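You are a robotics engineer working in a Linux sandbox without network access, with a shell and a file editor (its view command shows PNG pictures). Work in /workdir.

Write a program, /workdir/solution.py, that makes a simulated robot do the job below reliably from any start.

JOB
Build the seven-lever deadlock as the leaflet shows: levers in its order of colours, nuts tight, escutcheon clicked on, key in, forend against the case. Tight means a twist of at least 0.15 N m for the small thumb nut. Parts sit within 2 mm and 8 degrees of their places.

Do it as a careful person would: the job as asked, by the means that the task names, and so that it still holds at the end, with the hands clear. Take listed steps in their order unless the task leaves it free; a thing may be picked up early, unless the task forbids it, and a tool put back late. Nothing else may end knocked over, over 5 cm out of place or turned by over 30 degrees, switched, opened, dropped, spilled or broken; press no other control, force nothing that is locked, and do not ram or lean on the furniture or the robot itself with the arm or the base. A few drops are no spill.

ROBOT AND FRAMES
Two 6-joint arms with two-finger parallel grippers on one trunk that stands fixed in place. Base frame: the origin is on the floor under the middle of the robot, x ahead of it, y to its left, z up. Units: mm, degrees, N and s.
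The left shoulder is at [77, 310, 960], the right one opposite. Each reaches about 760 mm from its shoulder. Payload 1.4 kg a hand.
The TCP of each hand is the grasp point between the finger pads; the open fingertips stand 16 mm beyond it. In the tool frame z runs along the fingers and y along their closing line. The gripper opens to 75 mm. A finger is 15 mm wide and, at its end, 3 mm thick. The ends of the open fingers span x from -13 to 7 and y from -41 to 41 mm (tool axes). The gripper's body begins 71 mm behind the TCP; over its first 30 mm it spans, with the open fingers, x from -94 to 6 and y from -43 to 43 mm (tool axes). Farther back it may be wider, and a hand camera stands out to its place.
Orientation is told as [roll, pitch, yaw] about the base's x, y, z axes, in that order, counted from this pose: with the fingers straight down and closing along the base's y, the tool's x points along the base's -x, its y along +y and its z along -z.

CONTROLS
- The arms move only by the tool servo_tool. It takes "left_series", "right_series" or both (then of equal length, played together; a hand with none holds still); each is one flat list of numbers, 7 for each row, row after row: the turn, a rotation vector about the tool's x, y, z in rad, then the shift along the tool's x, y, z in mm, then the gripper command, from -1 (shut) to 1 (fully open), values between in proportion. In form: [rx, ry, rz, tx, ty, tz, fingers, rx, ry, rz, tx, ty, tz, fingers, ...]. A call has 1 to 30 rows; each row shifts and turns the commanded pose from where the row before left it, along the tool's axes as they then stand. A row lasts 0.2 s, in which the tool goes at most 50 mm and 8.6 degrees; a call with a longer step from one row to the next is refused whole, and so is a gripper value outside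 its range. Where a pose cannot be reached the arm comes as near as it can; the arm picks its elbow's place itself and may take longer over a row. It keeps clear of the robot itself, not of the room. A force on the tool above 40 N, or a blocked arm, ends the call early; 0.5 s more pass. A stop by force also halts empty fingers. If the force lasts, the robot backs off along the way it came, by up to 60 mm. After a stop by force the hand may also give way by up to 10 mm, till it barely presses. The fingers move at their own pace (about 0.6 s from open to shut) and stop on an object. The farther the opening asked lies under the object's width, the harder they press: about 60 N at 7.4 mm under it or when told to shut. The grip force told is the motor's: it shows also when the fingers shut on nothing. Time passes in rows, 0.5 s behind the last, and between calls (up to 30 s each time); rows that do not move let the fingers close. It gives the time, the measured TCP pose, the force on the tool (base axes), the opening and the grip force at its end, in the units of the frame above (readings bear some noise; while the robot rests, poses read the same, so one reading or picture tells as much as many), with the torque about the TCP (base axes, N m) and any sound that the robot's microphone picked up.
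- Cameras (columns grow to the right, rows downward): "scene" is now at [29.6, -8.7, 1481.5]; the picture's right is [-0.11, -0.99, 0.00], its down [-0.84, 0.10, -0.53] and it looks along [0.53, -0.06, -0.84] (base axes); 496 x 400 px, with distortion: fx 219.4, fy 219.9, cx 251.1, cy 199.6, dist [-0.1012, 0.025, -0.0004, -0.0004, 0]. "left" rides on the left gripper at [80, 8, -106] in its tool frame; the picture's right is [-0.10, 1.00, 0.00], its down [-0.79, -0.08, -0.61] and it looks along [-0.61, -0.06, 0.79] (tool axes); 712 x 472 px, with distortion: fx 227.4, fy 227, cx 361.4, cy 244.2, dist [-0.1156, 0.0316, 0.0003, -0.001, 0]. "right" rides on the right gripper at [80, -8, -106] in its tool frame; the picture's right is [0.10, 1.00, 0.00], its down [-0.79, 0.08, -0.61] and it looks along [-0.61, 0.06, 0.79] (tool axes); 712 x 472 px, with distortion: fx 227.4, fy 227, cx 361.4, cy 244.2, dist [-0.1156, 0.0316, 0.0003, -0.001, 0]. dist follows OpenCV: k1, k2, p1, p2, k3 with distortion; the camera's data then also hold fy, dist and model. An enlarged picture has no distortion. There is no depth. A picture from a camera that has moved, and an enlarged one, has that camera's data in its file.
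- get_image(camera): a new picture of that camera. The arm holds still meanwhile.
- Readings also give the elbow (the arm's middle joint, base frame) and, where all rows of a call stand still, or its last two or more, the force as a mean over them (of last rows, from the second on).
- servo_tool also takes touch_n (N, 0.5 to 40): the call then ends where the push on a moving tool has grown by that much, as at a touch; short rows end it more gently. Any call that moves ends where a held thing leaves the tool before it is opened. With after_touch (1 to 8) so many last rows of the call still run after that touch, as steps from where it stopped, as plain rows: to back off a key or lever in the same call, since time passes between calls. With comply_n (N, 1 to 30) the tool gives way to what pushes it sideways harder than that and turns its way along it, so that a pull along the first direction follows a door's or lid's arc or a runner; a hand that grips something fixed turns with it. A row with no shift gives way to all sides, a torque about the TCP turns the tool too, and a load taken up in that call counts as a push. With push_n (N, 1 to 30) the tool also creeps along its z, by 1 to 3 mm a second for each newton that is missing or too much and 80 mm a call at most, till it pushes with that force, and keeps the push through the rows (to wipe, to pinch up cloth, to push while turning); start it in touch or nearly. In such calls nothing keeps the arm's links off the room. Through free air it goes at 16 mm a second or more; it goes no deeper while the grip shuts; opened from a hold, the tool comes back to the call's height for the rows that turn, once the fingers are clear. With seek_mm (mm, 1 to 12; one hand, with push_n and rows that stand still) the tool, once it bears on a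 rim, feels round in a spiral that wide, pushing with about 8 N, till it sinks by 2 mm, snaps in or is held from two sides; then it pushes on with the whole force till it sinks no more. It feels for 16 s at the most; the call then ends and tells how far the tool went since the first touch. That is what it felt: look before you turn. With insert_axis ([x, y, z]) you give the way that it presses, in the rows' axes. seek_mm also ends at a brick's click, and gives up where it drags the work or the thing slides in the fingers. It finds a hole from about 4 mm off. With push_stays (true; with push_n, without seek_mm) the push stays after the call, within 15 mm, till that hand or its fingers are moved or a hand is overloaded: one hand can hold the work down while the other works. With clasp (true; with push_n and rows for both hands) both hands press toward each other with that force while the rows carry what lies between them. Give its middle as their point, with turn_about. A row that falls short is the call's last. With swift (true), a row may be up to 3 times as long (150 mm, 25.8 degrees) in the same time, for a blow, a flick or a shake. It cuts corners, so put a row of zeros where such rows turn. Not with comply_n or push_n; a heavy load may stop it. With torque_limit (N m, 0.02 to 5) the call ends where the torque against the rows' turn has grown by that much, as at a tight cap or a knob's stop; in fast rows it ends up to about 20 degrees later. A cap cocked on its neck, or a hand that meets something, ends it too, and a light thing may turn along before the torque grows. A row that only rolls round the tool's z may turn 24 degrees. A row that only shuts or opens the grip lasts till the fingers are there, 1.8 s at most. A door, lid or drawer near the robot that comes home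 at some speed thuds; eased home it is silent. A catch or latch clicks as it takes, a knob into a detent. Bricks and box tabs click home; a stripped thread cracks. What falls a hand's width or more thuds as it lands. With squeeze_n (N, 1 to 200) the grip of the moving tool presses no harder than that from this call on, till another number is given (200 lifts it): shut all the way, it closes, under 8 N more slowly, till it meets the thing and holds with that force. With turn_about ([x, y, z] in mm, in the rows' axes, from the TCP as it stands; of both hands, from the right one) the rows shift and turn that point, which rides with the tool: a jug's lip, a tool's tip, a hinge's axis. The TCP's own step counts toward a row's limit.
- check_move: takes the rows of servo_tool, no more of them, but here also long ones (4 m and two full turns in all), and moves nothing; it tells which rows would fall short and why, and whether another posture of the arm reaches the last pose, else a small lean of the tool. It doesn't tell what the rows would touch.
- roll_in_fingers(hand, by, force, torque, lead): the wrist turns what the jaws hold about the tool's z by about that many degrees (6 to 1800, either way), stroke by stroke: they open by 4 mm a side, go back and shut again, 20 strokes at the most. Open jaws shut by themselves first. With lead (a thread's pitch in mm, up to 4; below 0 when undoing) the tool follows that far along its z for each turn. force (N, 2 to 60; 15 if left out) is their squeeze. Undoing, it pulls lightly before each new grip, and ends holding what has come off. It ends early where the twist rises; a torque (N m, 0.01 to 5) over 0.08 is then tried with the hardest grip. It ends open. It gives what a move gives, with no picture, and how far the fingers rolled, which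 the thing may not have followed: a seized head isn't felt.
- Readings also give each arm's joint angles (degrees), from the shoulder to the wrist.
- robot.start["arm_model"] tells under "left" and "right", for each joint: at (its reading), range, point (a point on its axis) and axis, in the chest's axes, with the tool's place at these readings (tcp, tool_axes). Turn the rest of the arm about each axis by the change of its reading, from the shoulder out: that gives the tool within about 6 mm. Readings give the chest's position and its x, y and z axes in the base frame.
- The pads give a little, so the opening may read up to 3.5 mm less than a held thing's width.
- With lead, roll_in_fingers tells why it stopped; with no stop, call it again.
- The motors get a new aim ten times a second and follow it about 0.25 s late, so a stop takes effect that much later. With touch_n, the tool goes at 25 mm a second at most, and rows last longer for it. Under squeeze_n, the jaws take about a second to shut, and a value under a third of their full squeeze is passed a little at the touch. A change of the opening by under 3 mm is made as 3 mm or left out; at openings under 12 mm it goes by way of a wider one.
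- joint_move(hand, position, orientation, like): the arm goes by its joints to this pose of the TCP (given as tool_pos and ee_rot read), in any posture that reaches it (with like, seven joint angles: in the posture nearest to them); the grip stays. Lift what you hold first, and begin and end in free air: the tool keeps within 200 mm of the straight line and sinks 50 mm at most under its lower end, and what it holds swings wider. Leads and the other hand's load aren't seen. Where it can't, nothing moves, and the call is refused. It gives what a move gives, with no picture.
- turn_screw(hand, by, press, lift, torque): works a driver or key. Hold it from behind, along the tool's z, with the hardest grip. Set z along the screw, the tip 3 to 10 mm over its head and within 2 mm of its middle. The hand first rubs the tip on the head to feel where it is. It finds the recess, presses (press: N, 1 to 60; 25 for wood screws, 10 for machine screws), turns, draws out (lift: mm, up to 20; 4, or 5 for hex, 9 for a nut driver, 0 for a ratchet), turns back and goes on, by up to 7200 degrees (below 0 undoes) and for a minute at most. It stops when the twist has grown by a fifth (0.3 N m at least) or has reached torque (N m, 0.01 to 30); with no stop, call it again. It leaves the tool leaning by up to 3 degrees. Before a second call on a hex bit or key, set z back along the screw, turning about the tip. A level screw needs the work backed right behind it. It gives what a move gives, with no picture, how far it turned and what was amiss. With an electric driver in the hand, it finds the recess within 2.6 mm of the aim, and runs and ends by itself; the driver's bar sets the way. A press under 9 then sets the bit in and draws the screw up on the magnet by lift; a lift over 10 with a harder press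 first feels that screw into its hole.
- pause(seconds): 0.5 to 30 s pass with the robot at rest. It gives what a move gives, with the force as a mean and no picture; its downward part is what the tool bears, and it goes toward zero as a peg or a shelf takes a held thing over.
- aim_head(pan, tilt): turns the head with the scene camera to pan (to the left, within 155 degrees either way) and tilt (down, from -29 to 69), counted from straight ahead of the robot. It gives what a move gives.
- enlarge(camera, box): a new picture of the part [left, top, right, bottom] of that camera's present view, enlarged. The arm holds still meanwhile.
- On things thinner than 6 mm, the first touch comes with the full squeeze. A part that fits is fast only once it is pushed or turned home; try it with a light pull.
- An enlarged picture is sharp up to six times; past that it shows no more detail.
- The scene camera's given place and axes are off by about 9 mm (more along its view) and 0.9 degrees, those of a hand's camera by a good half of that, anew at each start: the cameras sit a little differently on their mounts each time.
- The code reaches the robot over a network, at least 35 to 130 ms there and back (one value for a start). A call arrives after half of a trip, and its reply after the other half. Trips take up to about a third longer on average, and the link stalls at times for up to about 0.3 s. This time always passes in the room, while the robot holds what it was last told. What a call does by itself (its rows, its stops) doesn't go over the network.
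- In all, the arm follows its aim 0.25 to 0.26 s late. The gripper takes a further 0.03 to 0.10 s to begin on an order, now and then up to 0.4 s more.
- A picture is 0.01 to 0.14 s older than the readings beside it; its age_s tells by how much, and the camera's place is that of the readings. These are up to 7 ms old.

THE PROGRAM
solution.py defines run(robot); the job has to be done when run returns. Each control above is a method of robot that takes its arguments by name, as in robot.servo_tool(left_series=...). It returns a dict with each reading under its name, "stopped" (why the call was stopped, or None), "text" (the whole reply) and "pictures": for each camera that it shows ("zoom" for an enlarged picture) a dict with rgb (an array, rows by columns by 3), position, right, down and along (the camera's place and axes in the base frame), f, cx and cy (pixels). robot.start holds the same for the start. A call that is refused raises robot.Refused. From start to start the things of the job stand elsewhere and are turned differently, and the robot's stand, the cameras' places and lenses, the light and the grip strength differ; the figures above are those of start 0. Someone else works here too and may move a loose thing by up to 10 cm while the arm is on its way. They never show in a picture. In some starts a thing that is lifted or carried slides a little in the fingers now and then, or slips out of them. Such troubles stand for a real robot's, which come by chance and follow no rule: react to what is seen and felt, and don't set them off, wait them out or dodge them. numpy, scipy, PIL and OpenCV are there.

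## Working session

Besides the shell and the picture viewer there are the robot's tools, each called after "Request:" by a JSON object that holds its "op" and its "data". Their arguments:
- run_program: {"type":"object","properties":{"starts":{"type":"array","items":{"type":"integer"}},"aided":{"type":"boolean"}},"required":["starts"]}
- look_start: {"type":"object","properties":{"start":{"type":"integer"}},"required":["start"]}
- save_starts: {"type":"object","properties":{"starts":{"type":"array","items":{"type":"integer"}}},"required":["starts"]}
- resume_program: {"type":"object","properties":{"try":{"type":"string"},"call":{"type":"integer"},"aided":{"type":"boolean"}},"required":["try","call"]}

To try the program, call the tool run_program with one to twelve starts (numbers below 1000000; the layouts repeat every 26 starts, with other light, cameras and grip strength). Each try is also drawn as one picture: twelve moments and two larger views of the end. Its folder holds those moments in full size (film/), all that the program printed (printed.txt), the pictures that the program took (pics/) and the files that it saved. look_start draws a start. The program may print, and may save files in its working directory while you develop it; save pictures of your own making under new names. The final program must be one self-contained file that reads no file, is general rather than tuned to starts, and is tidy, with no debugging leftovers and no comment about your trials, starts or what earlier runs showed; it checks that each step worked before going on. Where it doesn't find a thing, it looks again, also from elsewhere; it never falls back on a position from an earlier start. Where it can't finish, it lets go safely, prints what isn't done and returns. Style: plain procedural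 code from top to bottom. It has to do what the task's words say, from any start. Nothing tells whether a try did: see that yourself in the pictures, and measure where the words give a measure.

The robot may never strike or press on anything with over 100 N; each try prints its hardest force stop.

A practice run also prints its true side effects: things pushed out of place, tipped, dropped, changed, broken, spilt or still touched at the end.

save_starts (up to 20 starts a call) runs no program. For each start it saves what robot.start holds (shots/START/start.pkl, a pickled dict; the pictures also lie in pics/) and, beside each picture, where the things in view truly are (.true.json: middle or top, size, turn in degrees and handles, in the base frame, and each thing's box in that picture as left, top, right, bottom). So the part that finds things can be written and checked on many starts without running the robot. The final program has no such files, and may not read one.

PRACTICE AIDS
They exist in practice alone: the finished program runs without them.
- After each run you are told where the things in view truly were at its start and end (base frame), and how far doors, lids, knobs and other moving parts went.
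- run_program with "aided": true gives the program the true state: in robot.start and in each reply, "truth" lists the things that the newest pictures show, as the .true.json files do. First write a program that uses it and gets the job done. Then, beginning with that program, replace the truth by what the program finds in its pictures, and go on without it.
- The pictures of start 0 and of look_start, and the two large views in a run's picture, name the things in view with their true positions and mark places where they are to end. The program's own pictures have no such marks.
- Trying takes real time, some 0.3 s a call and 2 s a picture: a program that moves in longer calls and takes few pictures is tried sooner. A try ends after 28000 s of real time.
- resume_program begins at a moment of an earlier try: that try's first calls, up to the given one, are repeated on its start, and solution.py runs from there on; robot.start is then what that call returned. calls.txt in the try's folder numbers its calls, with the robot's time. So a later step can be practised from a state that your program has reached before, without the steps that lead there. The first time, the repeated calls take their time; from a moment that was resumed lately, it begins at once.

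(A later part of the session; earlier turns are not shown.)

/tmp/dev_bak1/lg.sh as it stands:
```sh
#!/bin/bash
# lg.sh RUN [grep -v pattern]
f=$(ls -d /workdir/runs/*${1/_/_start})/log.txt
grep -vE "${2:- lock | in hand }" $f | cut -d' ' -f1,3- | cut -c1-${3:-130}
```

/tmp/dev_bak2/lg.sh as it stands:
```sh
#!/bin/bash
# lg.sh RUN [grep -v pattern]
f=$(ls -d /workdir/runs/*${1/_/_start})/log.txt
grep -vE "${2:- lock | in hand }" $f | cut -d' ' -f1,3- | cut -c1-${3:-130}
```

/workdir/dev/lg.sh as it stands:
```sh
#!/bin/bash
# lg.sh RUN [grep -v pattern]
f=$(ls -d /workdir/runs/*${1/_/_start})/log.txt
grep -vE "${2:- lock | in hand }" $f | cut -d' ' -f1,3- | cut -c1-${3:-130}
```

Request:
{"op": "run_program", "data": {"starts": [26,29,43,27,32,38,40,52,55,56,61,67], "aided": true}}

```text
start 26: the program ran to its end; ended at 1786 s after 761 calls; force stops 0; side effects: none; picture: runs/058_start26/film.png
truly, at the start (base frame, mm): deadlock slide middle [428.0, -296.0, 751.0], turned 108.0 degrees; key guide middle [450.0, -3.0, 751.0], turned -79.0 degrees; deadlock lever middle [428.0, 257.0, 759.0], turned -160.0 degrees; deadlock lever middle [596.0, 258.0, 759.0], turned 164.0 degrees; deadlock lever middle [391.0, 367.0, 759.0], turned -161.0 degrees; deadlock lever middle [571.0, 145.0, 759.0], turned 169.0 degrees; deadlock lever middle [446.0, 202.0, 759.0], turned -165.0 degrees; deadlock lever middle [409.0, 312.0, 759.0], turned -161.0 degrees; deadlock lever middle [583.0, 202.0, 759.0], turned 169.0 degrees; deadlock cover middle [416.0, -130.0, 760.0], turned -98.0 degrees; deadlock key middle [674.0, -136.0, 781.0], turned -68.0 degrees; deadlock forend middle [721.0, -309.0, 763.0], turned -73.0 degrees; small thumb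 nut middle [556.0, -249.0, 745.0], turned 98.0 degrees; small thumb nut middle [597.0, -337.0, 745.0], turned 122.0 degrees; keyhole escutcheon middle [504.0, -191.0, 746.0], turned 160.0 degrees; latch plate middle [435.0, -661.0, 760.0], turned 3.0 degrees
truly, at the end (base frame, mm): deadlock slide middle [545.0, -19.0, 776.0], turned -90.0 degrees; key guide middle [520.0, -1.0, 776.0], turned -90.0 degrees; deadlock lever middle [545.0, 4.0, 770.0], turned -90.0 degrees; deadlock lever middle [545.0, 4.0, 783.0], turned -90.0 degrees; deadlock lever middle [545.0, 4.0, 775.0], turned -90.0 degrees; deadlock lever middle [545.0, 4.0, 778.0], turned -90.0 degrees; deadlock lever middle [545.0, 4.0, 780.0], turned -90.0 degrees; deadlock lever middle [545.0, 4.0, 773.0], turned -90.0 degrees; deadlock lever middle [545.0, 4.0, 786.0], turned -90.0 degrees; deadlock cover middle [535.0, -5.0, 790.0], turned -90.0 degrees; deadlock key middle [523.0, -1.0, 800.0], turned -90.0 degrees; deadlock forend middle [534.0, -57.0, 774.0], turned -90.0 degrees; small thumb nut middle [519.0, -41.0, 798.0], turned 104.0 degrees; small thumb nut middle [518.0, 34.0, 798.0], turned -175.0 degrees; keyhole escutcheon middle [520.0, -1.0, 794.0], turned -91.0 degrees; long lever rest middle [418.0, 284.0, 749.0], turned -72.0 degrees
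The deadlock is built.

start 29: the program ran to its end; ended at 248 s after 111 calls; force stops 0; side effects: none; picture: runs/058_start29/film.png
truly, at the start (base frame, mm): deadlock slide middle [252.0, -254.0, 751.0], turned -143.0 degrees; key guide middle [512.0, -21.0, 751.0], turned 20.0 degrees; deadlock lever middle [219.0, 117.0, 759.0], turned 163.0 degrees; deadlock lever middle [459.0, 173.0, 759.0], turned -164.0 degrees; deadlock lever middle [257.0, 226.0, 759.0], turned 162.0 degrees; deadlock lever middle [496.0, 63.0, 759.0], turned -159.0 degrees; deadlock lever middle [200.0, 62.0, 759.0], turned 158.0 degrees; deadlock lever middle [238.0, 171.0, 759.0], turned 162.0 degrees; deadlock lever middle [478.0, 118.0, 759.0], turned -159.0 degrees; deadlock cover middle [270.0, -60.0, 760.0], turned -102.0 degrees; deadlock key middle [517.0, -208.0, 781.0], turned -73.0 degrees; deadlock forend middle [511.0, -364.0, 763.0], turned -69.0 degrees; small thumb nut middle [393.0, -309.0, 745.0], turned 62.0 degrees; small thumb nut middle [256.0, -362.0, 745.0], turned 96.0 degrees; keyhole escutcheon middle [380.0, -225.0, 746.0], turned 31.0 degrees; cover rest middle [270.0, -60.0, 749.0], turned -102.0 degrees
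truly, at the end (base frame, mm): deadlock slide middle [252.0, -254.0, 751.0], turned -143.0 degrees; key guide middle [512.0, -21.0, 751.0], turned 20.0 degrees; deadlock lever middle [219.0, 117.0, 759.0], turned 163.0 degrees; deadlock lever middle [459.0, 173.0, 759.0], turned -164.0 degrees; deadlock lever middle [257.0, 226.0, 759.0], turned 162.0 degrees; deadlock lever middle [496.0, 63.0, 759.0], turned -159.0 degrees; deadlock lever middle [200.0, 62.0, 759.0], turned 158.0 degrees; deadlock lever middle [238.0, 171.0, 759.0], turned 162.0 degrees; deadlock lever middle [478.0, 118.0, 759.0], turned -159.0 degrees; deadlock cover middle [270.0, -60.0, 760.0], turned -102.0 degrees; deadlock key middle [517.0, -208.0, 781.0], turned -73.0 degrees; deadlock forend middle [511.0, -364.0, 763.0], turned -69.0 degrees; small thumb nut middle [393.0, -309.0, 745.0], turned 62.0 degrees; small thumb nut middle [256.0, -362.0, 745.0], turned 96.0 degrees; keyhole escutcheon middle [380.0, -225.0, 746.0], turned 31.0 degrees; latch plate middle [285.0, -661.0, 760.0], turned 3.0 degrees
Stopped: the lever is nowhere to be seen. Not done: the whole job.

start 43: the program ran to its end; ended at 1581 s after 635 calls; force stops 0; side effects: none; picture: runs/058_start43/film.png
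truly, at the start (base frame, mm): deadlock slide middle [279.0, -132.0, 751.0], turned -105.0 degrees; key guide middle [599.0, -339.0, 751.0], turned -63.0 degrees; deadlock lever middle [403.0, 146.0, 759.0], turned 174.0 degrees; deadlock lever middle [520.0, 232.0, 759.0], turned 169.0 degrees; deadlock lever middle [419.0, 261.0, 759.0], turned 173.0 degrees; deadlock lever middle [505.0, 117.0, 759.0], turned 175.0 degrees; deadlock lever middle [395.0, 89.0, 759.0], turned 169.0 degrees; deadlock lever middle [411.0, 204.0, 759.0], turned 173.0 degrees; deadlock lever middle [513.0, 174.0, 759.0], turned 175.0 degrees; deadlock cover middle [457.0, -216.0, 760.0], turned -80.0 degrees; deadlock key middle [575.0, -166.0, 781.0], turned -74.0 degrees; deadlock forend middle [615.0, -417.0, 763.0], turned -53.0 degrees; small thumb nut middle [444.0, -386.0, 745.0], turned -165.0 degrees; small thumb nut middle [514.0, -425.0, 745.0], turned 90.0 degrees; keyhole escutcheon middle [559.0, -251.0, 746.0], turned -86.0 degrees; latch plate middle [385.0, -711.0, 760.0], turned 3.0 degrees
truly, at the end (base frame, mm): deadlock slide middle [495.0, -69.0, 776.0], turned -90.0 degrees; key guide middle [470.0, -51.0, 776.0], turned -90.0 degrees; deadlock lever middle [495.0, -46.0, 770.0], turned -91.0 degrees; deadlock lever middle [495.0, -46.0, 783.0], turned -90.0 degrees; deadlock lever middle [496.0, -46.0, 775.0], turned -88.0 degrees; deadlock lever middle [495.0, -46.0, 786.0], turned -90.0 degrees; deadlock lever middle [495.0, -46.0, 780.0], turned -90.0 degrees; deadlock lever middle [495.0, -46.0, 773.0], turned -91.0 degrees; deadlock lever middle [495.0, -46.0, 778.0], turned -90.0 degrees; deadlock cover middle [485.0, -55.0, 790.0], turned -90.0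 degrees; deadlock key middle [474.0, -52.0, 800.0], turned -89.0 degrees; deadlock forend middle [484.0, -107.0, 775.0], turned -90.0 degrees; small thumb nut middle [468.0, -16.0, 798.0], turned 120.0 degrees; small thumb nut middle [469.0, -91.0, 798.0], turned -21.0 degrees; keyhole escutcheon middle [470.0, -51.0, 794.0], turned -90.0 degrees; latch plate middle [385.0, -711.0, 760.0], turned 3.0 degrees
The deadlock is built.

start 27: the program ran to its end; ended at 1680 s after 679 calls; force stops 0; side effects: none; picture: runs/058_start27/film.png
truly, at the start (base frame, mm): deadlock slide middle [279.0, -35.0, 751.0], turned -115.0 degrees; key guide middle [322.0, -162.0, 751.0], turned -164.0 degrees; deadlock lever middle [257.0, 197.0, 759.0], turned 171.0 degrees; deadlock lever middle [400.0, 341.0, 759.0], turned 164.0 degrees; deadlock lever middle [280.0, 311.0, 759.0], turned 170.0 degrees; deadlock lever middle [373.0, 229.0, 759.0], turned 169.0 degrees; deadlock lever middle [246.0, 140.0, 759.0], turned 166.0 degrees; deadlock lever middle [269.0, 254.0, 759.0], turned 170.0 degrees; deadlock lever middle [386.0, 285.0, 759.0], turned 169.0 degrees; deadlock cover middle [379.0, -76.0, 760.0], turned -109.0 degrees; deadlock key middle [554.0, -136.0, 781.0], turned -64.0 degrees; deadlock forend middle [498.0, -259.0, 763.0], turned -82.0 degrees; small thumb nut middle [328.0, -246.0, 745.0], turned 129.0 degrees; small thumb nut middle [482.0, -407.0, 745.0], turned -75.0 degrees; keyhole escutcheon middle [378.0, -249.0, 746.0], turned -114.0 degrees; cover rest middle [379.0, -76.0, 749.0], turned -109.0 degrees
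truly, at the end (base frame, mm): deadlock slide middle [395.0, 31.0, 776.0], turned -90.0 degrees; key guide middle [370.0, 49.0, 776.0], turned -90.0 degrees; deadlock lever middle [396.0, 54.0, 770.0], turned -88.0 degrees; deadlock lever middle [395.0, 54.0, 783.0], turned -91.0 degrees; deadlock lever middle [395.0, 54.0, 775.0], turned -91.0 degrees; deadlock lever middle [395.0, 54.0, 786.0], turned -90.0 degrees; deadlock lever middle [395.0, 54.0, 780.0], turned -91.0 degrees; deadlock lever middle [395.0, 54.0, 773.0], turned -89.0 degrees; deadlock lever middle [395.0, 54.0, 778.0], turned -91.0 degrees; deadlock cover middle [385.0, 45.0, 790.0], turned -90.0 degrees; deadlock key middle [374.0, 49.0, 800.0], turned -90.0 degrees; deadlock forend middle [385.0, -7.0, 774.0], turned -90.0 degrees; small thumb nut middle [369.0, 9.0, 798.0], turned 54.0 degrees; small thumb nut middle [368.0, 84.0, 798.0], turned -134.0 degrees; keyhole escutcheon middle [370.0, 49.0, 794.0], turned -90.0 degrees; latch plate middle [285.0, -611.0, 760.0], turned 3.0 degrees
The deadlock is built.

start 32: the program ran to its end; ended at 1724 s after 721 calls; force stops 0; side effects: none; picture: runs/058_start32/film.png
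truly, at the start (base frame, mm): deadlock slide middle [378.0, -59.0, 751.0], turned 177.0 degrees; key guide middle [411.0, -152.0, 751.0], turned 67.0 degrees; deadlock lever middle [444.0, 153.0, 759.0], turned 178.0 degrees; deadlock lever middle [567.0, 252.0, 759.0], turned 179.0 degrees; deadlock lever middle [453.0, 269.0, 759.0], turned 177.0 degrees; deadlock lever middle [571.0, 136.0, 759.0], turned -176.0 degrees; deadlock lever middle [439.0, 96.0, 759.0], turned 173.0 degrees; deadlock lever middle [448.0, 211.0, 759.0], turned 177.0 degrees; deadlock lever middle [569.0, 194.0, 759.0], turned -176.0 degrees; deadlock cover middle [594.0, -179.0, 760.0], turned -104.0 degrees; deadlock key middle [664.0, -290.0, 781.0], turned -76.0 degrees; deadlock forend middle [639.0, -383.0, 763.0], turned -80.0 degrees; small thumb nut middle [436.0, -203.0, 745.0], turned 151.0 degrees; small thumb nut middle [491.0, -416.0, 745.0], turned -94.0 degrees; keyhole escutcheon middle [487.0, -193.0, 746.0], turned -112.0 degrees; latch plate middle [435.0, -711.0, 760.0], turned 3.0 degrees
truly, at the end (base frame, mm): deadlock slide middle [545.0, -69.0, 776.0], turned -90.0 degrees; key guide middle [520.0, -51.0, 776.0], turned -90.0 degrees; deadlock lever middle [545.0, -46.0, 770.0], turned -91.0 degrees; deadlock lever middle [545.0, -46.0, 783.0], turned -91.0 degrees; deadlock lever middle [545.0, -46.0, 775.0], turned -91.0 degrees; deadlock lever middle [545.0, -46.0, 778.0], turned -91.0 degrees; deadlock lever middle [545.0, -46.0, 780.0], turned -91.0 degrees; deadlock lever middle [545.0, -46.0, 773.0], turned -91.0 degrees; deadlock lever middle [545.0, -46.0, 786.0], turned -92.0 degrees; deadlock cover middle [535.0, -56.0, 790.0], turned -90.0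 degrees; deadlock key middle [524.0, -51.0, 800.0], turned -90.0 degrees; deadlock forend middle [534.0, -107.0, 775.0], turned -90.0 degrees; small thumb nut middle [519.0, -91.0, 798.0], turned -102.0 degrees; small thumb nut middle [518.0, -16.0, 798.0], turned -90.0 degrees; keyhole escutcheon middle [520.0, -52.0, 794.0], turned -90.0 degrees; latch plate middle [435.0, -711.0, 760.0], turned 3.0 degrees
The deadlock is built.

start 38: the program ran to its end; ended at 1677 s after 667 calls; force stops 0; side effects: none; picture: runs/058_start38/film.png
truly, at the start (base frame, mm): deadlock slide middle [339.0, 10.0, 751.0], turned -9.0 degrees; key guide middle [411.0, -116.0, 751.0], turned 145.0 degrees; deadlock lever middle [338.0, 283.0, 759.0], turned 165.0 degrees; deadlock lever middle [461.0, 329.0, 759.0], turned -172.0 degrees; deadlock lever middle [372.0, 394.0, 759.0], turned 164.0 degrees; deadlock lever middle [484.0, 215.0, 759.0], turned -167.0 degrees; deadlock lever middle [321.0, 227.0, 759.0], turned 160.0 degrees; deadlock lever middle [355.0, 338.0, 759.0], turned 164.0 degrees; deadlock lever middle [473.0, 272.0, 759.0], turned -167.0 degrees; deadlock cover middle [482.0, -126.0, 760.0], turned -94.0 degrees; deadlock key middle [566.0, -155.0, 781.0], turned -83.0 degrees; deadlock forend middle [684.0, -161.0, 763.0], turned -102.0 degrees; small thumb nut middle [358.0, -213.0, 745.0], turned -24.0 degrees; small thumb nut middle [530.0, -231.0, 745.0], turned 37.0 degrees; keyhole escutcheon middle [583.0, -243.0, 746.0], turned 175.0 degrees; latch plate middle [385.0, -611.0, 760.0], turned 3.0 degrees
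truly, at the end (base frame, mm): deadlock slide middle [495.0, 31.0, 776.0], turned -90.0 degrees; key guide middle [470.0, 49.0, 776.0], turned -90.0 degrees; deadlock lever middle [496.0, 54.0, 770.0], turned -88.0 degrees; deadlock lever middle [495.0, 54.0, 783.0], turned -90.0 degrees; deadlock lever middle [495.0, 54.0, 775.0], turned -90.0 degrees; deadlock lever middle [495.0, 54.0, 786.0], turned -91.0 degrees; deadlock lever middle [494.0, 54.0, 780.0], turned -91.0 degrees; deadlock lever middle [494.0, 54.0, 773.0], turned -90.0 degrees; deadlock lever middle [495.0, 54.0, 778.0], turned -90.0 degrees; deadlock cover middle [485.0, 45.0, 790.0], turned -90.0 degrees; deadlock key middle [473.0, 49.0, 800.0], turned -90.0 degrees; deadlock forend middle [484.0, -7.0, 775.0], turned -90.0 degrees; small thumb nut middle [469.0, 9.0, 798.0], turned -114.0 degrees; small thumb nut middle [468.0, 84.0, 798.0], turned 81.0 degrees; keyhole escutcheon middle [470.0, 49.0, 794.0], turned -91.0 degrees; long lever rest middle [347.0, 311.0, 749.0], turned -107.0 degrees
The deadlock is built.

start 40: the program ran to its end; ended at 1759 s after 723 calls; force stops 0; side effects: none; picture: runs/058_start40/film.png
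truly, at the start (base frame, mm): deadlock slide middle [416.0, -117.0, 751.0], turned -82.0 degrees; key guide middle [338.0, -15.0, 751.0], turned -57.0 degrees; deadlock lever middle [407.0, 122.0, 759.0], turned -174.0 degrees; deadlock lever middle [504.0, 236.0, 759.0], turned 178.0 degrees; deadlock lever middle [399.0, 238.0, 759.0], turned -175.0 degrees; deadlock lever middle [505.0, 120.0, 759.0], turned -177.0 degrees; deadlock lever middle [411.0, 65.0, 759.0], turned -179.0 degrees; deadlock lever middle [403.0, 180.0, 759.0], turned -175.0 degrees; deadlock lever middle [504.0, 178.0, 759.0], turned -177.0 degrees; deadlock cover middle [475.0, -240.0, 760.0], turned -90.0 degrees; deadlock key middle [554.0, -247.0, 781.0], turned -94.0 degrees; deadlock forend middle [574.0, -421.0, 763.0], turned -88.0 degrees; small thumb nut middle [346.0, -300.0, 745.0], turned -103.0 degrees; small thumb nut middle [493.0, -456.0, 745.0], turned -90.0 degrees; keyhole escutcheon middle [634.0, -287.0, 746.0], turned 159.0 degrees; latch plate middle [385.0, -711.0, 760.0], turned 3.0 degrees
truly, at the end (base frame, mm): deadlock slide middle [495.0, -69.0, 776.0], turned -90.0 degrees; key guide middle [470.0, -51.0, 776.0], turned -90.0 degrees; deadlock lever middle [495.0, -46.0, 770.0], turned -90.0 degrees; deadlock lever middle [495.0, -46.0, 783.0], turned -90.0 degrees; deadlock lever middle [496.0, -46.0, 775.0], turned -89.0 degrees; deadlock lever middle [496.0, -46.0, 778.0], turned -89.0 degrees; deadlock lever middle [495.0, -46.0, 780.0], turned -90.0 degrees; deadlock lever middle [496.0, -46.0, 773.0], turned -89.0 degrees; deadlock lever middle [495.0, -46.0, 786.0], turned -90.0 degrees; deadlock cover middle [484.0, -55.0, 790.0], turned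 -90.0 degrees; deadlock key middle [473.0, -51.0, 800.0], turned -90.0 degrees; deadlock forend middle [485.0, -107.0, 774.0], turned -90.0 degrees; small thumb nut middle [469.0, -91.0, 798.0], turned 159.0 degrees; small thumb nut middle [468.0, -16.0, 798.0], turned -51.0 degrees; keyhole escutcheon middle [469.0, -51.0, 794.0], turned -89.0 degrees; latch plate middle [385.0, -711.0, 760.0], turned 3.0 degrees
The deadlock is built.

start 52: the program ran to its end; ended at 1768 s after 771 calls; force stops 0; side effects: none; picture: runs/058_start52/film.png
truly, at the start (base frame, mm): deadlock slide middle [428.0, -296.0, 751.0], turned 108.0 degrees; key guide middle [450.0, -3.0, 751.0], turned -79.0 degrees; deadlock lever middle [428.0, 257.0, 759.0], turned -160.0 degrees; deadlock lever middle [596.0, 258.0, 759.0], turned 164.0 degrees; deadlock lever middle [391.0, 367.0, 759.0], turned -161.0 degrees; deadlock lever middle [571.0, 145.0, 759.0], turned 169.0 degrees; deadlock lever middle [446.0, 202.0, 759.0], turned -165.0 degrees; deadlock lever middle [409.0, 312.0, 759.0], turned -161.0 degrees; deadlock lever middle [583.0, 202.0, 759.0], turned 169.0 degrees; deadlock cover middle [416.0, -130.0, 760.0], turned -98.0 degrees; deadlock key middle [674.0, -136.0, 781.0], turned -68.0 degrees; deadlock forend middle [721.0, -309.0, 763.0], turned -73.0 degrees; small thumb nut middle [556.0, -249.0, 745.0], turned 98.0 degrees; small thumb nut middle [597.0, -337.0, 745.0], turned 122.0 degrees; keyhole escutcheon middle [504.0, -191.0, 746.0], turned 160.0 degrees; cover rest middle [416.0, -130.0, 749.0], turned -98.0 degrees
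truly, at the end (base frame, mm): deadlock slide middle [545.0, -19.0, 776.0], turned -90.0 degrees; key guide middle [520.0, -1.0, 776.0], turned -90.0 degrees; deadlock lever middle [545.0, 4.0, 770.0], turned -90.0 degrees; deadlock lever middle [545.0, 4.0, 783.0], turned -90.0 degrees; deadlock lever middle [546.0, 4.0, 775.0], turned -89.0 degrees; deadlock lever middle [545.0, 4.0, 778.0], turned -89.0 degrees; deadlock lever middle [545.0, 4.0, 780.0], turned -89.0 degrees; deadlock lever middle [546.0, 4.0, 773.0], turned -89.0 degrees; deadlock lever middle [545.0, 4.0, 786.0], turned -90.0 degrees; deadlock cover middle [534.0, -5.0, 790.0], turned -90.0 degrees; deadlock key middle [522.0, -1.0, 800.0], turned -91.0 degrees; deadlock forend middle [534.0, -57.0, 774.0], turned -90.0 degrees; small thumb nut middle [518.0, 34.0, 798.0], turned 118.0 degrees; small thumb nut middle [519.0, -41.0, 798.0], turned 125.0 degrees; keyhole escutcheon middle [519.0, -1.0, 794.0], turned -91.0 degrees; long lever rest middle [418.0, 284.0, 749.0], turned -72.0 degrees
The deadlock is built.

start 55: the program ran to its end; ended at 1788 s after 739 calls; force stops 0; side effects: none; picture: runs/058_start55/film.png
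truly, at the start (base frame, mm): deadlock slide middle [252.0, -254.0, 751.0], turned -143.0 degrees; key guide middle [512.0, -21.0, 751.0], turned 20.0 degrees; deadlock lever middle [219.0, 117.0, 759.0], turned 163.0 degrees; deadlock lever middle [459.0, 173.0, 759.0], turned -164.0 degrees; deadlock lever middle [257.0, 226.0, 759.0], turned 162.0 degrees; deadlock lever middle [496.0, 63.0, 759.0], turned -159.0 degrees; deadlock lever middle [200.0, 62.0, 759.0], turned 158.0 degrees; deadlock lever middle [238.0, 171.0, 759.0], turned 162.0 degrees; deadlock lever middle [478.0, 118.0, 759.0], turned -159.0 degrees; deadlock cover middle [270.0, -60.0, 760.0], turned -102.0 degrees; deadlock key middle [517.0, -208.0, 781.0], turned -73.0 degrees; deadlock forend middle [511.0, -364.0, 763.0], turned -69.0 degrees; small thumb nut middle [393.0, -309.0, 745.0], turned 62.0 degrees; small thumb nut middle [256.0, -362.0, 745.0], turned 96.0 degrees; keyhole escutcheon middle [380.0, -225.0, 746.0], turned 31.0 degrees; long lever rest middle [229.0, 144.0, 749.0], turned -109.0 degrees
truly, at the end (base frame, mm): deadlock slide middle [395.0, -19.0, 776.0], turned -90.0 degrees; key guide middle [370.0, -1.0, 776.0], turned -90.0 degrees; deadlock lever middle [395.0, 4.0, 770.0], turned -91.0 degrees; deadlock lever middle [395.0, 4.0, 783.0], turned -91.0 degrees; deadlock lever middle [395.0, 4.0, 775.0], turned -91.0 degrees; deadlock lever middle [395.0, 4.0, 778.0], turned -91.0 degrees; deadlock lever middle [395.0, 4.0, 780.0], turned -91.0 degrees; deadlock lever middle [395.0, 4.0, 773.0], turned -90.0 degrees; deadlock lever middle [395.0, 4.0, 786.0], turned -91.0 degrees; deadlock cover middle [385.0, -5.0, 790.0], turned -90.0 degrees;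 deadlock key middle [374.0, -1.0, 800.0], turned -90.0 degrees; deadlock forend middle [385.0, -57.0, 774.0], turned -90.0 degrees; small thumb nut middle [369.0, -41.0, 798.0], turned -26.0 degrees; small thumb nut middle [368.0, 34.0, 798.0], turned 1.0 degrees; keyhole escutcheon middle [370.0, -1.0, 794.0], turned -92.0 degrees; latch plate middle [285.0, -661.0, 760.0], turned 3.0 degrees
The deadlock is built.

start 56: the program ran to its end; ended at 1458 s after 613 calls; force stops 0; side effects: none; picture: runs/058_start56/film.png
truly, at the start (base frame, mm): deadlock slide middle [294.0, 26.0, 751.0], turned 102.0 degrees; key guide middle [452.0, -313.0, 751.0], turned 174.0 degrees; deadlock lever middle [365.0, 241.0, 759.0], turned 179.0 degrees; deadlock lever middle [513.0, 305.0, 759.0], turned -177.0 degrees; deadlock lever middle [371.0, 357.0, 759.0], turned 178.0 degrees; deadlock lever middle [526.0, 190.0, 759.0], turned -172.0 degrees; deadlock lever middle [362.0, 183.0, 759.0], turned 174.0 degrees; deadlock lever middle [368.0, 299.0, 759.0], turned 178.0 degrees; deadlock lever middle [520.0, 247.0, 759.0], turned -172.0 degrees; deadlock cover middle [344.0, -174.0, 760.0], turned -121.0 degrees; deadlock key middle [538.0, -81.0, 781.0], turned -104.0 degrees; deadlock forend middle [547.0, -292.0, 763.0], turned -98.0 degrees; small thumb nut middle [262.0, -148.0, 745.0], turned -124.0 degrees; small thumb nut middle [476.0, -383.0, 745.0], turned -64.0 degrees; keyhole escutcheon middle [373.0, -308.0, 746.0], turned -67.0 degrees; cover rest middle [344.0, -174.0, 749.0], turned -121.0 degrees
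truly, at the end (base frame, mm): deadlock slide middle [445.0, -19.0, 776.0], turned -90.0 degrees; key guide middle [420.0, -1.0, 776.0], turned -90.0 degrees; deadlock lever middle [445.0, 4.0, 770.0], turned -90.0 degrees; deadlock lever middle [445.0, 4.0, 783.0], turned -90.0 degrees; deadlock lever middle [445.0, 4.0, 775.0], turned -89.0 degrees; deadlock lever middle [444.0, 4.0, 786.0], turned -91.0 degrees; deadlock lever middle [446.0, 4.0, 780.0], turned -89.0 degrees; deadlock lever middle [446.0, 4.0, 773.0], turned -89.0 degrees; deadlock lever middle [446.0, 4.0, 778.0], turned -89.0 degrees; deadlock cover middle [435.0, -5.0, 790.0], turned -90.0 degrees; deadlock key middle [423.0, -1.0, 800.0], turned -90.0 degrees; deadlock forend middle [435.0, -57.0, 774.0], turned -90.0 degrees; small thumb nut middle [419.0, -41.0, 798.0], turned 122.0 degrees; small thumb nut middle [418.0, 34.0, 798.0], turned 142.0 degrees; keyhole escutcheon middle [420.0, -1.0, 794.0], turned -90.0 degrees; long lever rest middle [367.0, 270.0, 749.0], turned -93.0 degrees
The deadlock is built.

start 61: the program ran to its end; ended at 1028 s after 458 calls; force stops 0; side effects: none; picture: runs/058_start61/film.png
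truly, at the start (base frame, mm): deadlock slide middle [319.0, -170.0, 751.0], turned -66.0 degrees; key guide middle [523.0, -289.0, 751.0], turned -171.0 degrees; deadlock lever middle [366.0, 157.0, 759.0], turned -153.0 degrees; deadlock lever middle [519.0, 290.0, 759.0], turned 174.0 degrees; deadlock lever middle [318.0, 263.0, 759.0], turned -154.0 degrees; deadlock lever middle [514.0, 174.0, 759.0], turned 179.0 degrees; deadlock lever middle [390.0, 104.0, 759.0], turned -158.0 degrees; deadlock lever middle [342.0, 210.0, 759.0], turned -154.0 degrees; deadlock lever middle [517.0, 232.0, 759.0], turned 179.0 degrees; deadlock cover middle [437.0, -159.0, 760.0], turned -103.0 degrees; deadlock key middle [567.0, -145.0, 781.0], turned -116.0 degrees; deadlock forend middle [528.0, -374.0, 763.0], turned -70.0 degrees; small thumb nut middle [300.0, -310.0, 745.0], turned -30.0 degrees; small thumb nut middle [413.0, -416.0, 745.0], turned 143.0 degrees; keyhole escutcheon middle [601.0, -262.0, 746.0], turned 58.0 degrees; cover rest middle [437.0, -159.0, 749.0], turned -103.0 degrees
truly, at the end (base frame, mm): deadlock slide middle [495.0, -19.0, 776.0], turned -90.0 degrees; key guide middle [470.0, -1.0, 776.0], turned -90.0 degrees; deadlock lever middle [495.0, 4.0, 770.0], turned -90.0 degrees; deadlock lever middle [495.0, 4.0, 783.0], turned -90.0 degrees; deadlock lever middle [496.0, 4.0, 775.0], turned -88.0 degrees; deadlock lever middle [496.0, 4.0, 778.0], turned -89.0 degrees; deadlock lever middle [496.0, 4.0, 780.0], turned -89.0 degrees; deadlock lever middle [495.0, 4.0, 773.0], turned -90.0 degrees; deadlock lever middle [495.0, 4.0, 786.0], turned -90.0 degrees; deadlock cover middle [485.0, -6.0, 790.0], turned -90.0 degrees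; deadlock key middle [567.0, -145.0, 781.0], turned -116.0 degrees; deadlock forend middle [528.0, -374.0, 763.0], turned -70.0 degrees; small thumb nut middle [300.0, -310.0, 745.0], turned -30.0 degrees; small thumb nut middle [468.0, 34.0, 798.0], turned 128.0 degrees; keyhole escutcheon middle [601.0, -262.0, 746.0], turned 58.0 degrees; latch plate middle [385.0, -661.0, 760.0], turned 3.0 degrees
Stopped: the left arm is stopped on its way. Not done: nut, escutcheon, key, forend.
The hands could not be taken clear.

start 67: the program ran to its end; ended at 1775 s after 736 calls; force stops 0; side effects: none; picture: runs/058_start67/film.png
truly, at the start (base frame, mm): deadlock slide middle [495.0, 160.0, 751.0], turned 1.0 degrees; key guide middle [328.0, -59.0, 751.0], turned 154.0 degrees; deadlock lever middle [353.0, 240.0, 759.0], turned -164.0 degrees; deadlock lever middle [500.0, 346.0, 759.0], turned 166.0 degrees; deadlock lever middle [324.0, 353.0, 759.0], turned -165.0 degrees; deadlock lever middle [478.0, 232.0, 759.0], turned 171.0 degrees; deadlock lever middle [367.0, 184.0, 759.0], turned -169.0 degrees; deadlock lever middle [339.0, 297.0, 759.0], turned -165.0 degrees; deadlock lever middle [489.0, 289.0, 759.0], turned 171.0 degrees; deadlock cover middle [412.0, -126.0, 760.0], turned -88.0 degrees; deadlock key middle [572.0, -113.0, 781.0], turned -58.0 degrees; deadlock forend middle [704.0, -266.0, 763.0], turned -52.0 degrees; small thumb nut middle [283.0, -138.0, 745.0], turned -82.0 degrees; small thumb nut middle [468.0, -317.0, 745.0], turned 39.0 degrees; keyhole escutcheon middle [490.0, -141.0, 746.0], turned 120.0 degrees; latch plate middle [385.0, -611.0, 760.0], turned 3.0 degrees
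truly, at the end (base frame, mm): deadlock slide middle [495.0, 32.0, 776.0], turned -90.0 degrees; key guide middle [470.0, 49.0, 776.0], turned -90.0 degrees; deadlock lever middle [495.0, 54.0, 770.0], turned -89.0 degrees; deadlock lever middle [495.0, 54.0, 783.0], turned -91.0 degrees; deadlock lever middle [494.0, 54.0, 775.0], turned -92.0 degrees; deadlock lever middle [496.0, 54.0, 778.0], turned -89.0 degrees; deadlock lever middle [495.0, 54.0, 780.0], turned -90.0 degrees; deadlock lever middle [495.0, 54.0, 773.0], turned -90.0 degrees; deadlock lever middle [495.0, 54.0, 786.0], turned -91.0 degrees; deadlock cover middle [485.0, 45.0, 790.0], turned -90.0 degrees; deadlock key middle [474.0, 49.0, 800.0], turned -90.0 degrees; deadlock forend middle [485.0, -7.0, 775.0], turned -90.0 degrees; small thumb nut middle [469.0, 9.0, 798.0], turned -76.0 degrees; small thumb nut middle [468.0, 84.0, 798.0], turned 79.0 degrees; keyhole escutcheon middle [470.0, 49.0, 794.0], turned -90.0 degrees; long lever rest middle [346.0, 268.0, 749.0], turned -76.0 degrees
The deadlock is built.
```

```bash
cd /workdir/dev; grep -h leant ../runs/058_*/log.txt | cut -c1-200; ./lg.sh 58_61 ' lock | in hand | height | nut ' 330 | tail -14; tail -8 ../runs/058_start61/glide.txt | cut -c1-260; ./lg.sh 58_29 xxx 150 | tail -20
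```

```text
286 v84 let go -19.22 0.20 12
290 v85 seated cover 0.58 0.58 [0.1 0.3 -0.2|-0.4 -0.4 0.1]
290 v85 CHECKPOINT cover real 761
294 v86 at grip [-0.3 0.6 -0.4|-0.1 0.2 -0.1]
295 v86 gripped 19.80 20.50
301 v89 peck 0 -0.18 [-2.3 0.5 10.9|0.1 0.2 0.2]
303 v90 peck 1 -6.35 [-0.2 -0.1 4.8|-0.0 0.2 -0.0]
303 v90 before release 5.00 (4.75 0.22)
304 v90 let go -7.20 -0.20 12
308 v91 stroke left 22 [470.5 26.8 811.7|-60.2 145.4 12.8]
406 v109 nip 2.73 0.34 19.50 (130.00)
415 v110 ! servo_tool stopped in row 9 (left hand): the held thing left the tool; the commanded pose is now the measured one 
415 v110 nip 23.43 0.07 0.00 (130.00)
424 v111 nip 2.39 0.45 19.50 (128.00)
440 l 3 F q [-24.00  -4.00 121.00  76.00  95.00 -25.00] sag [-15.00  -3.10 -11.80  -0.10   3.60  -0.60] err [ 0.43 -0.19  8.39 -1.75  2.17  0.17] lag [-0.35 -0.15 -4.02  0.77 -1.15 -0.30] mm [-31.10  -8.80 -25.40] f [ 1.00  1.00  1.00]
443 l 7 F q [-25.00  -3.00 116.00  74.00  93.00 -26.00] sag [-15.00  -3.10 -11.80  -0.10   3.60  -0.60] err [ 0.47  0.02  8.02 -1.21  3.11 -0.48] lag [-0.16  0.03 -4.04  0.49 -1.36  0.10] mm [-31.00  -6.00 -27.60] f [ 1.00  1.00  0.00]
445 l 3 F q [-24.00  -4.00 121.00  76.00  95.00 -26.00] sag [-15.00  -3.10 -11.80  -0.10   3.60  -0.60] err [ 0.39 -0.44  8.66 -1.84  2.31  0.13] lag [-0.33  0.04 -4.48  1.06 -1.24 -0.09] mm [-32.20  -8.80 -25.60] f [ 1.00  2.00  1.00]
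448 l 7 F q [-25.00  -3.00 116.00  74.00  93.00 -25.00] sag [-15.00  -3.10 -11.80  -0.10   3.60  -0.60] err [ 0.43  0.08  8.06 -1.24  3.06  0.26] lag [-0.15 -0.03 -3.95  0.43 -1.30  0.02] mm [-31.10  -6.60 -27.90] f [ 0.00 -0.00 -0.00]
450 l 3 F q [-24.00  -3.00 121.00  76.00  96.00 -24.00] sag [-15.00  -3.10 -11.80  -0.10   3.60  -0.60] err [ 0.27 -0.18  8.74 -1.87  2.46  0.53] lag [-0.22 -0.19 -4.31  1.01 -1.23 -0.09] mm [-32.90  -8.60 -26.30] f [ 0.00  0.00  0.00]
453 l 8 F q [-25.00  -3.00 115.00  74.00  93.00 -25.00] sag [-15.00  -3.10 -11.80  -0.10   3.60  -0.60] err [ 0.52  0.00  7.80 -1.00  2.89 -0.16] lag [-0.08  0.13 -3.90  0.32 -1.27 -0.00] mm [-30.50  -6.90 -26.70] f [ 2.00  1.00  2.00]
455 l 3 F q [-24.00  -4.00 121.00  76.00  95.00 -25.00] sag [-15.00  -3.10 -11.80  -0.10   3.60  -0.60] err [ 0.29 -0.26  8.31 -1.60  2.03 -0.08] lag [-0.23 -0.09 -4.15  0.81 -1.14 -0.10] mm [-31.30  -8.70 -24.90] f [-1.00 -2.00 -1.00]
458 l 7 F q [-25.00  -3.00 116.00  74.00  93.00 -25.00] sag [-15.00  -3.10 -11.80  -0.10   3.60  -0.60] err [ 0.42 -0.08  8.32 -1.42  2.84  0.03] lag [-0.16  0.08 -4.23  0.61 -1.29 -0.09] mm [-31.30  -7.20 -28.60] f [ 1.00  1.00  2.00]
33 v8 sight left case True
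35 v9 sight left case True
38 v10 sight left case True
40 v11 sight left lever True
42 v12 sight left lever True
45 v13 sight right case True
47 v14 sight right case True
49 v15 sight right case True
51 v16 sight right slide True
53 v17 sight right key True
```

```bash
cd /workdir/dev; cat plan.py; sed -n 60,129p kin.py
```

```text
from act import *

# ---------------------------------------------------------------- room for the hands
CELL = 0.5
MAP_LOW, MAP_SIZE = np.array([0.0, -750.0]), np.array([2000, 3000])
PARK = {"left": tool_pose((250, 410, 980)), "right": tool_pose((250, -470, 980))}


def surface(quads, step):
    """Points spread over faces."""
    points = []
    for a, b, c, d in quads:
        n, m = (int(max(np.linalg.norm(p), np.linalg.norm(q)) / step) + 2 for p, q in ((b - a, c - d), (d - a, c - b)))
        u, v = (g.reshape(-1, 1) for g in np.meshgrid(np.linspace(0, 1, n), np.linspace(0, 1, m)))
        points.append((a + u * (b - a)) * (1 - v) + (d + u * (c - d)) * v)
    return np.unique(np.concatenate(points).round(1), axis=0)


FINGER_POINTS = surface(SHAPES["finger"]["quads"], 2.0)
FINGER_POINTS[:, 0] -= np.clip(-3 - FINGER_POINTS[:, 0] / 2, 0, 2)
ROOT_POINTS = surface(block(-96, 6, 1.5, 23, -71, -56)["quads"], 12.0)
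HAND_CAMERA = placed(block(-11, 11, -32, 32, -23, 0), pose((80, 0, -106), rot((0, -37.5, 0))))
BODY = join(block(-94, 6, -43, 43, -101, -71), block(-94, 6, -50, 50, -250, -101), block(6, 85, -32, 32, -135, -118), HAND_CAMERA)
BODY_POINTS = surface(BODY["quads"], 12.0)


def of_kind(*kinds):
    return [thing for thing in S.things if thing.kind in kinds]


def looks(thing):
    """The thing with its stand as a camera sees it: the cover hides nothing."""
    shape = {**thing.shape, "quads": thing.shape["quads"][:0]} if thing.kind == "cover" else thing.shape
    return shape if thing.stand is None else join(shape, thing.stand)


def rest_of(thing):
    """The rest that is nearest to how a part lies."""
    return max(RESTS[thing.kind], key=lambda rest: rest[2, :3] @ thing.pose[2, :3])


def is_squat(thing, rest):
    """Whether a part lies steadily in that rest, rather than standing on a narrow side."""
    size = np.ptp(apply(rest, thing.shape["quads"]), axis=(0, 1))
    return size[2] < 1.5 * size[:2].min()


def middle_of(thing, T=None):
    return corners(thing.shape, thing.pose if T is None else T).mean(0)


def maps_of(shapes, wide=10):
    """The heights of shapes over the top, in tenths of a mm: as they are, widened by 2.5 mm, and widened by wide."""
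    quads = np.concatenate([shape["quads"] for shape in shapes])
    quads = quads[np.cross(quads[:, 2] - quads[:, 0], quads[:, 3] - quads[:, 1])[:, 2] > 1e-3]
    for _ in range(8):
        steep = np.abs(quads[:, [0, 3], 2] - quads[:, [1, 2], 2]).max(1) > 1.5
        a, b, c, d = quads[steep].transpose(1, 0, 2)
        halves = [np.stack([a, (a + b) / 2, (c + d) / 2, d], 1), np.stack([(a + b) / 2, b, c, (c + d) / 2], 1)]
        quads = np.roll(np.concatenate([quads[~steep], *halves]), 1, 1)
    top = np.zeros(MAP_SIZE[::-1], np.uint16)
    for quad in quads[np.argsort(quads[..., 2].max(1))]:
        cv2.fillConvexPoly(top, np.int32((quad[:, :2] - MAP_LOW) / CELL * 8), max(10 * (quad[:, 2].max() - TABLE), 0), shift=3)
    disc = cv2.getStructuringElement(cv2.MORPH_ELLIPSE, (11, 11))
    return {"tight": top, "near": cv2.dilate(top, disc), "wide": cv2.dilate(top, np.ones((int(2 * wide / CELL) + 1,) * 2, np.uint8))}


def height_maps(without=None, wide=10):
    """The heights of all that stands on the top."""
    shapes = [ROBOT, *S.stands, *[placed(WALL, t.pose) for t in of_kind("case")]]
    shapes += [placed(t.stand, t.pose) for t in S.things if t.stand is not None]
    shapes += [placed(t.shape, t.pose) for t in S.things if t is not without and t is not S.held]
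    return maps_of(shapes + [placed(GUIDE_ROOM, t.pose) for t in of_kind("guide") if t.built], wide)


def bare_room(top):
    """A map of how far the top is bare all round."""
    return cv2.distanceTransform(np.uint8(top == 0), cv2.DIST_L2, 3) * CELL


def map_at(grid, points):
    i = np.clip(np.round((points[:, :2] - MAP_LOW) / CELL).astype(int), 0, MAP_SIZE - 1)
    return grid[i[:, 1], i[:, 0]]


def heights_at(top, points):
    return TABLE + map_at(top, points) / 10


def headroom(top, points):
    """How far the points could be lowered before one of them meets something."""
    return (points[:, 2] - heights_at(top, points)).min()


def both_sides(points, opening):
    """Points of one finger, for both fingers at that opening."""
    points = points + (0, opening / 2, 0)
    return np.concatenate([points, points * (1, -1, 1)])


def bulk(T, opening):
    """Points on the hand behind its fingers, with a margin below them."""
    return apply(T, np.concatenate([BODY_POINTS, both_sides(ROOT_POINTS, opening)])) - (0, 0, 4)


def finger_room(top, T, opening):
    return headroom(top, apply(T, both_sides(FINGER_POINTS, opening)))


def hand_room(maps, T, opening, margin):
    """How far the hand could be lowered from T before it meets something."""
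    return min(finger_room(maps[margin], T, opening), headroom(maps["wide"], bulk(T, opening)))


def reach_cost(side, poses):
    """What speaks against the arm's posture at these poses: joints near their ends, and a straight elbow."""
    q = np.array([inverse(side, T) for T in poses])
    room = min(joint_room(q), joint_room(q - S.arms[side].usual))
    return np.inf if room < 4 else 0.4 * max(13 - room, 0) + 0.1 * max(54 - q[:, 2].min(), 0)


def trunk_cost(side, T, opening):
    """What speaks against the hand being at T, where the robot, going by its own readings, keeps it off the trunk."""
    own = forward(side, inverse(side, T) - S.arms[side].usual)
    outer = [(x, y * (opening / 2 + 23), -48) for x in (-66, 6.5) for y in (-1, 1)] + [(x, y, -71) for x in (-100, 6) for y in (-52, 52)]
    room = apply(own, outer)[:, 0].min() - TRUNK_X
    return np.inf if room < 5 else 0.2 * max(20 - room, 0)


def way_over(side, start, T, margin):
    """Joint angles from start to T that clear everything on the top by the margin; a held part is kept as low as that allows."""
    maps, opening = height_maps(), max(S.arms[side].opening, S.now[side + "_opening"])
    laden = S.held is not None and side == S.working
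    load = apply(S.in_hand, surface(S.held.shape["quads"], 8.0)) if laden else np.zeros((1, 3))
    for height in TABLE + np.arange(20, 320, 15):
        A, B = (shifted(P, (0, 0, max(height - P[2, 3], 0))) for P in (start, T))
        a, b = (np.clip(inverse(side, P, Q_LOW[2] + 4), Q_LOW + 4, Q_HIGH - 4) for P in (A, B))
        mm, degrees = gap(A, B)
        shares = np.r_[0, eased(2 * int(max(mm / (18 if laden else 24), degrees / 4.5, abs(b - a).max() / 5)) + 4)]
        poses = np.array([forward(side, a + s * (b - a)) for s in shares])
        room = np.array([min(hand_room(maps, P, opening, "wide"), headroom(maps["wide"], apply(P, load))) - margin for P in poses])
        if room.min() > 0:
            break
    if laden:
        room[[0, -1]] = np.minimum(room[[0, -1]], ((A - start)[2, 3], (B - T)[2, 3]))
        apart = np.linalg.norm(poses[:, None, :2, 3] - poses[:, :2, 3], axis=2)
        poses[:, 2, 3] -= (room.clip(0) + 0.8 * (apart - 15).clip(0)).min(1)
    up, down = (line(side, P, Q, 14) if gap(P, Q)[0] > 1 else [] for P, Q in ((start, poses[0]), (poses[-1], T)))
    return up + [inverse(side, P) for P in poses[2::2]] + down


def go_over(side, T, margin):
    """Takes the hand, and what it holds, over everything to T."""
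    arm = S.arms[side]
    arm.offset = arm.usual
    for _ in range(3):
        if arm.lost:
            arm.lost = False
            glide(side, line(side, hand(side), shifted(hand(side), (0, 0, 15)), 8))
            anchor(side)
        if glide(side, way_over(side, hand(side), T, margin)):
            return
    raise Stuck(f"the {side} arm is stopped on its way")


def travel(side, T, margin=12.0):
    """Takes a hand to T to work there; the other one makes room first."""
    for other in {S.watching, S.working if S.working != side else None} - {None}:
        go_over(other, PARK[other], 25)
    S.working, S.watching = side, None
    go_over(side, T, margin)


def park():
    if S.working:
        travel(S.working, PARK[S.working], 25)
    S.working = None
    return pose(T[:3, 3] + np.asarray(d, float), T[:3, :3])


# ---------------------------------------------------------------- arm kinematics
SIGN = {"left": 1.0, "right": -1.0}
Q_LOW = np.array([-148.0, -88, 25, -88, 2, -118])
Q_HIGH = np.array([173.0, 118, 175, 88, 178, 118])
SHOULDER_Z = 960.0
UPPER, FORE, FORE_BEND = 264.0, np.hypot(60, 245), np.degrees(np.arctan2(60, 245))
WRIST, HAND_Z, HAND_X = 74.0, 166.3, 44.0


def links(side, q):
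    """Elbow, wrist joint, wrist centre and tool pose for the six joint angles."""
    s = SIGN[side]
    R = rot((0, 0, -s * q[0]))
    p = np.array([60.0, 300 * s, SHOULDER_Z]) + R @ (20, 0, 0)
    elbow = p + R @ rot((0, q[1], 0)) @ (0, 0, UPPER)
    joint = elbow + R @ rot((0, q[1] + q[2], 0)) @ (-60, 0, 245)
    R = R @ rot((0, q[1] + q[2] + q[3], 0))
    centre = joint + R @ (0, 0, WRIST)
    R = R @ rot((-s * q[4], 0, 0)) @ rot((0, q[5], 0)) @ rot((90 * s, 0, 0))
    return elbow, joint, centre, pose(centre + R @ (HAND_X, 0, HAND_Z), R)


def forward(side, q):
    return links(side, q)[3]


def inverse(side, T, straightest=FORE_BEND):
    """Joint angles (elbow up) for a tool pose; where it is too far, the arm points at it with the elbow at its straightest."""
    s = SIGN[side]
    R = T[:3, :3]
    w = T[:3, 3] - R @ (HAND_X, 0, HAND_Z) - (60.0, 300 * s, SHOULDER_Z)
    a = np.arctan2(w[1], w[0])
    c, n = np.cos(a), np.sin(a)
    L = np.array([[c, n, 0], [-n, c, 0], [0, 0, 1]]) @ R
    pitch = np.arctan2(L[0, 2], L[2, 2]) % (2 * np.pi)
    r = np.hypot(w[0], w[1]) - 20 - WRIST * np.sin(pitch)
    h = w[2] - WRIST * np.cos(pitch)
    k = (r * r + h * h - UPPER ** 2 - FORE ** 2) / (2 * UPPER * FORE)
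    bend = max(np.arccos(np.clip(k, -1, 1)), np.radians(straightest - FORE_BEND))
    q1 = np.arctan2(r, h) - np.arctan2(FORE * np.sin(bend), UPPER + FORE * np.cos(bend))
    c, n = np.cos(pitch), np.sin(pitch)
    M = np.array([[c, 0, -n], [0, 1, 0], [n, 0, c]]) @ L
    q4 = np.arctan2(M[2, 2], -s * M[1, 2])
    q5 = np.arctan2(s * M[0, 1], M[0, 0])
    return np.degrees([-s * a, q1, bend, pitch - q1 - bend, q4, q5]) + (0, 0, FORE_BEND, -FORE_BEND, 0, 0)


def joint_room(q):
    """The least room left to a joint's end, in degrees."""
    return min((q - Q_LOW).min(), (Q_HIGH - q).min())


def read_pose(reply, side):
    R = Rotation.from_euler("xyz", reply[side + "_ee_rot"], degrees=True).as_matrix()
    return pose(reply[side + "_tool_pos"], R @ FINGERS_DOWN)


def tool_pose(p, yaw=0.0, lean=0.0):
    """Fingers down, turned by yaw about the vertical, then leaned about their closing line."""
    return pose(p, rot((0, 0, yaw)) @ FINGERS_DOWN @ rot((0, lean, 0)))


def jacobian(side, q):
    """Shift (mm) and turn (rad) of the tool, in base axes, for each radian of each joint."""
    T = forward(side, q)
    steps = [forward(side, q + 0.01 * e) for e in np.eye(6)]
    return np.array([np.r_[S[:3, 3] - T[:3, 3], np.radians(rotvec(S[:3, :3] @ T[:3, :3].T))] for S in steps]).T / np.radians(0.01)
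```

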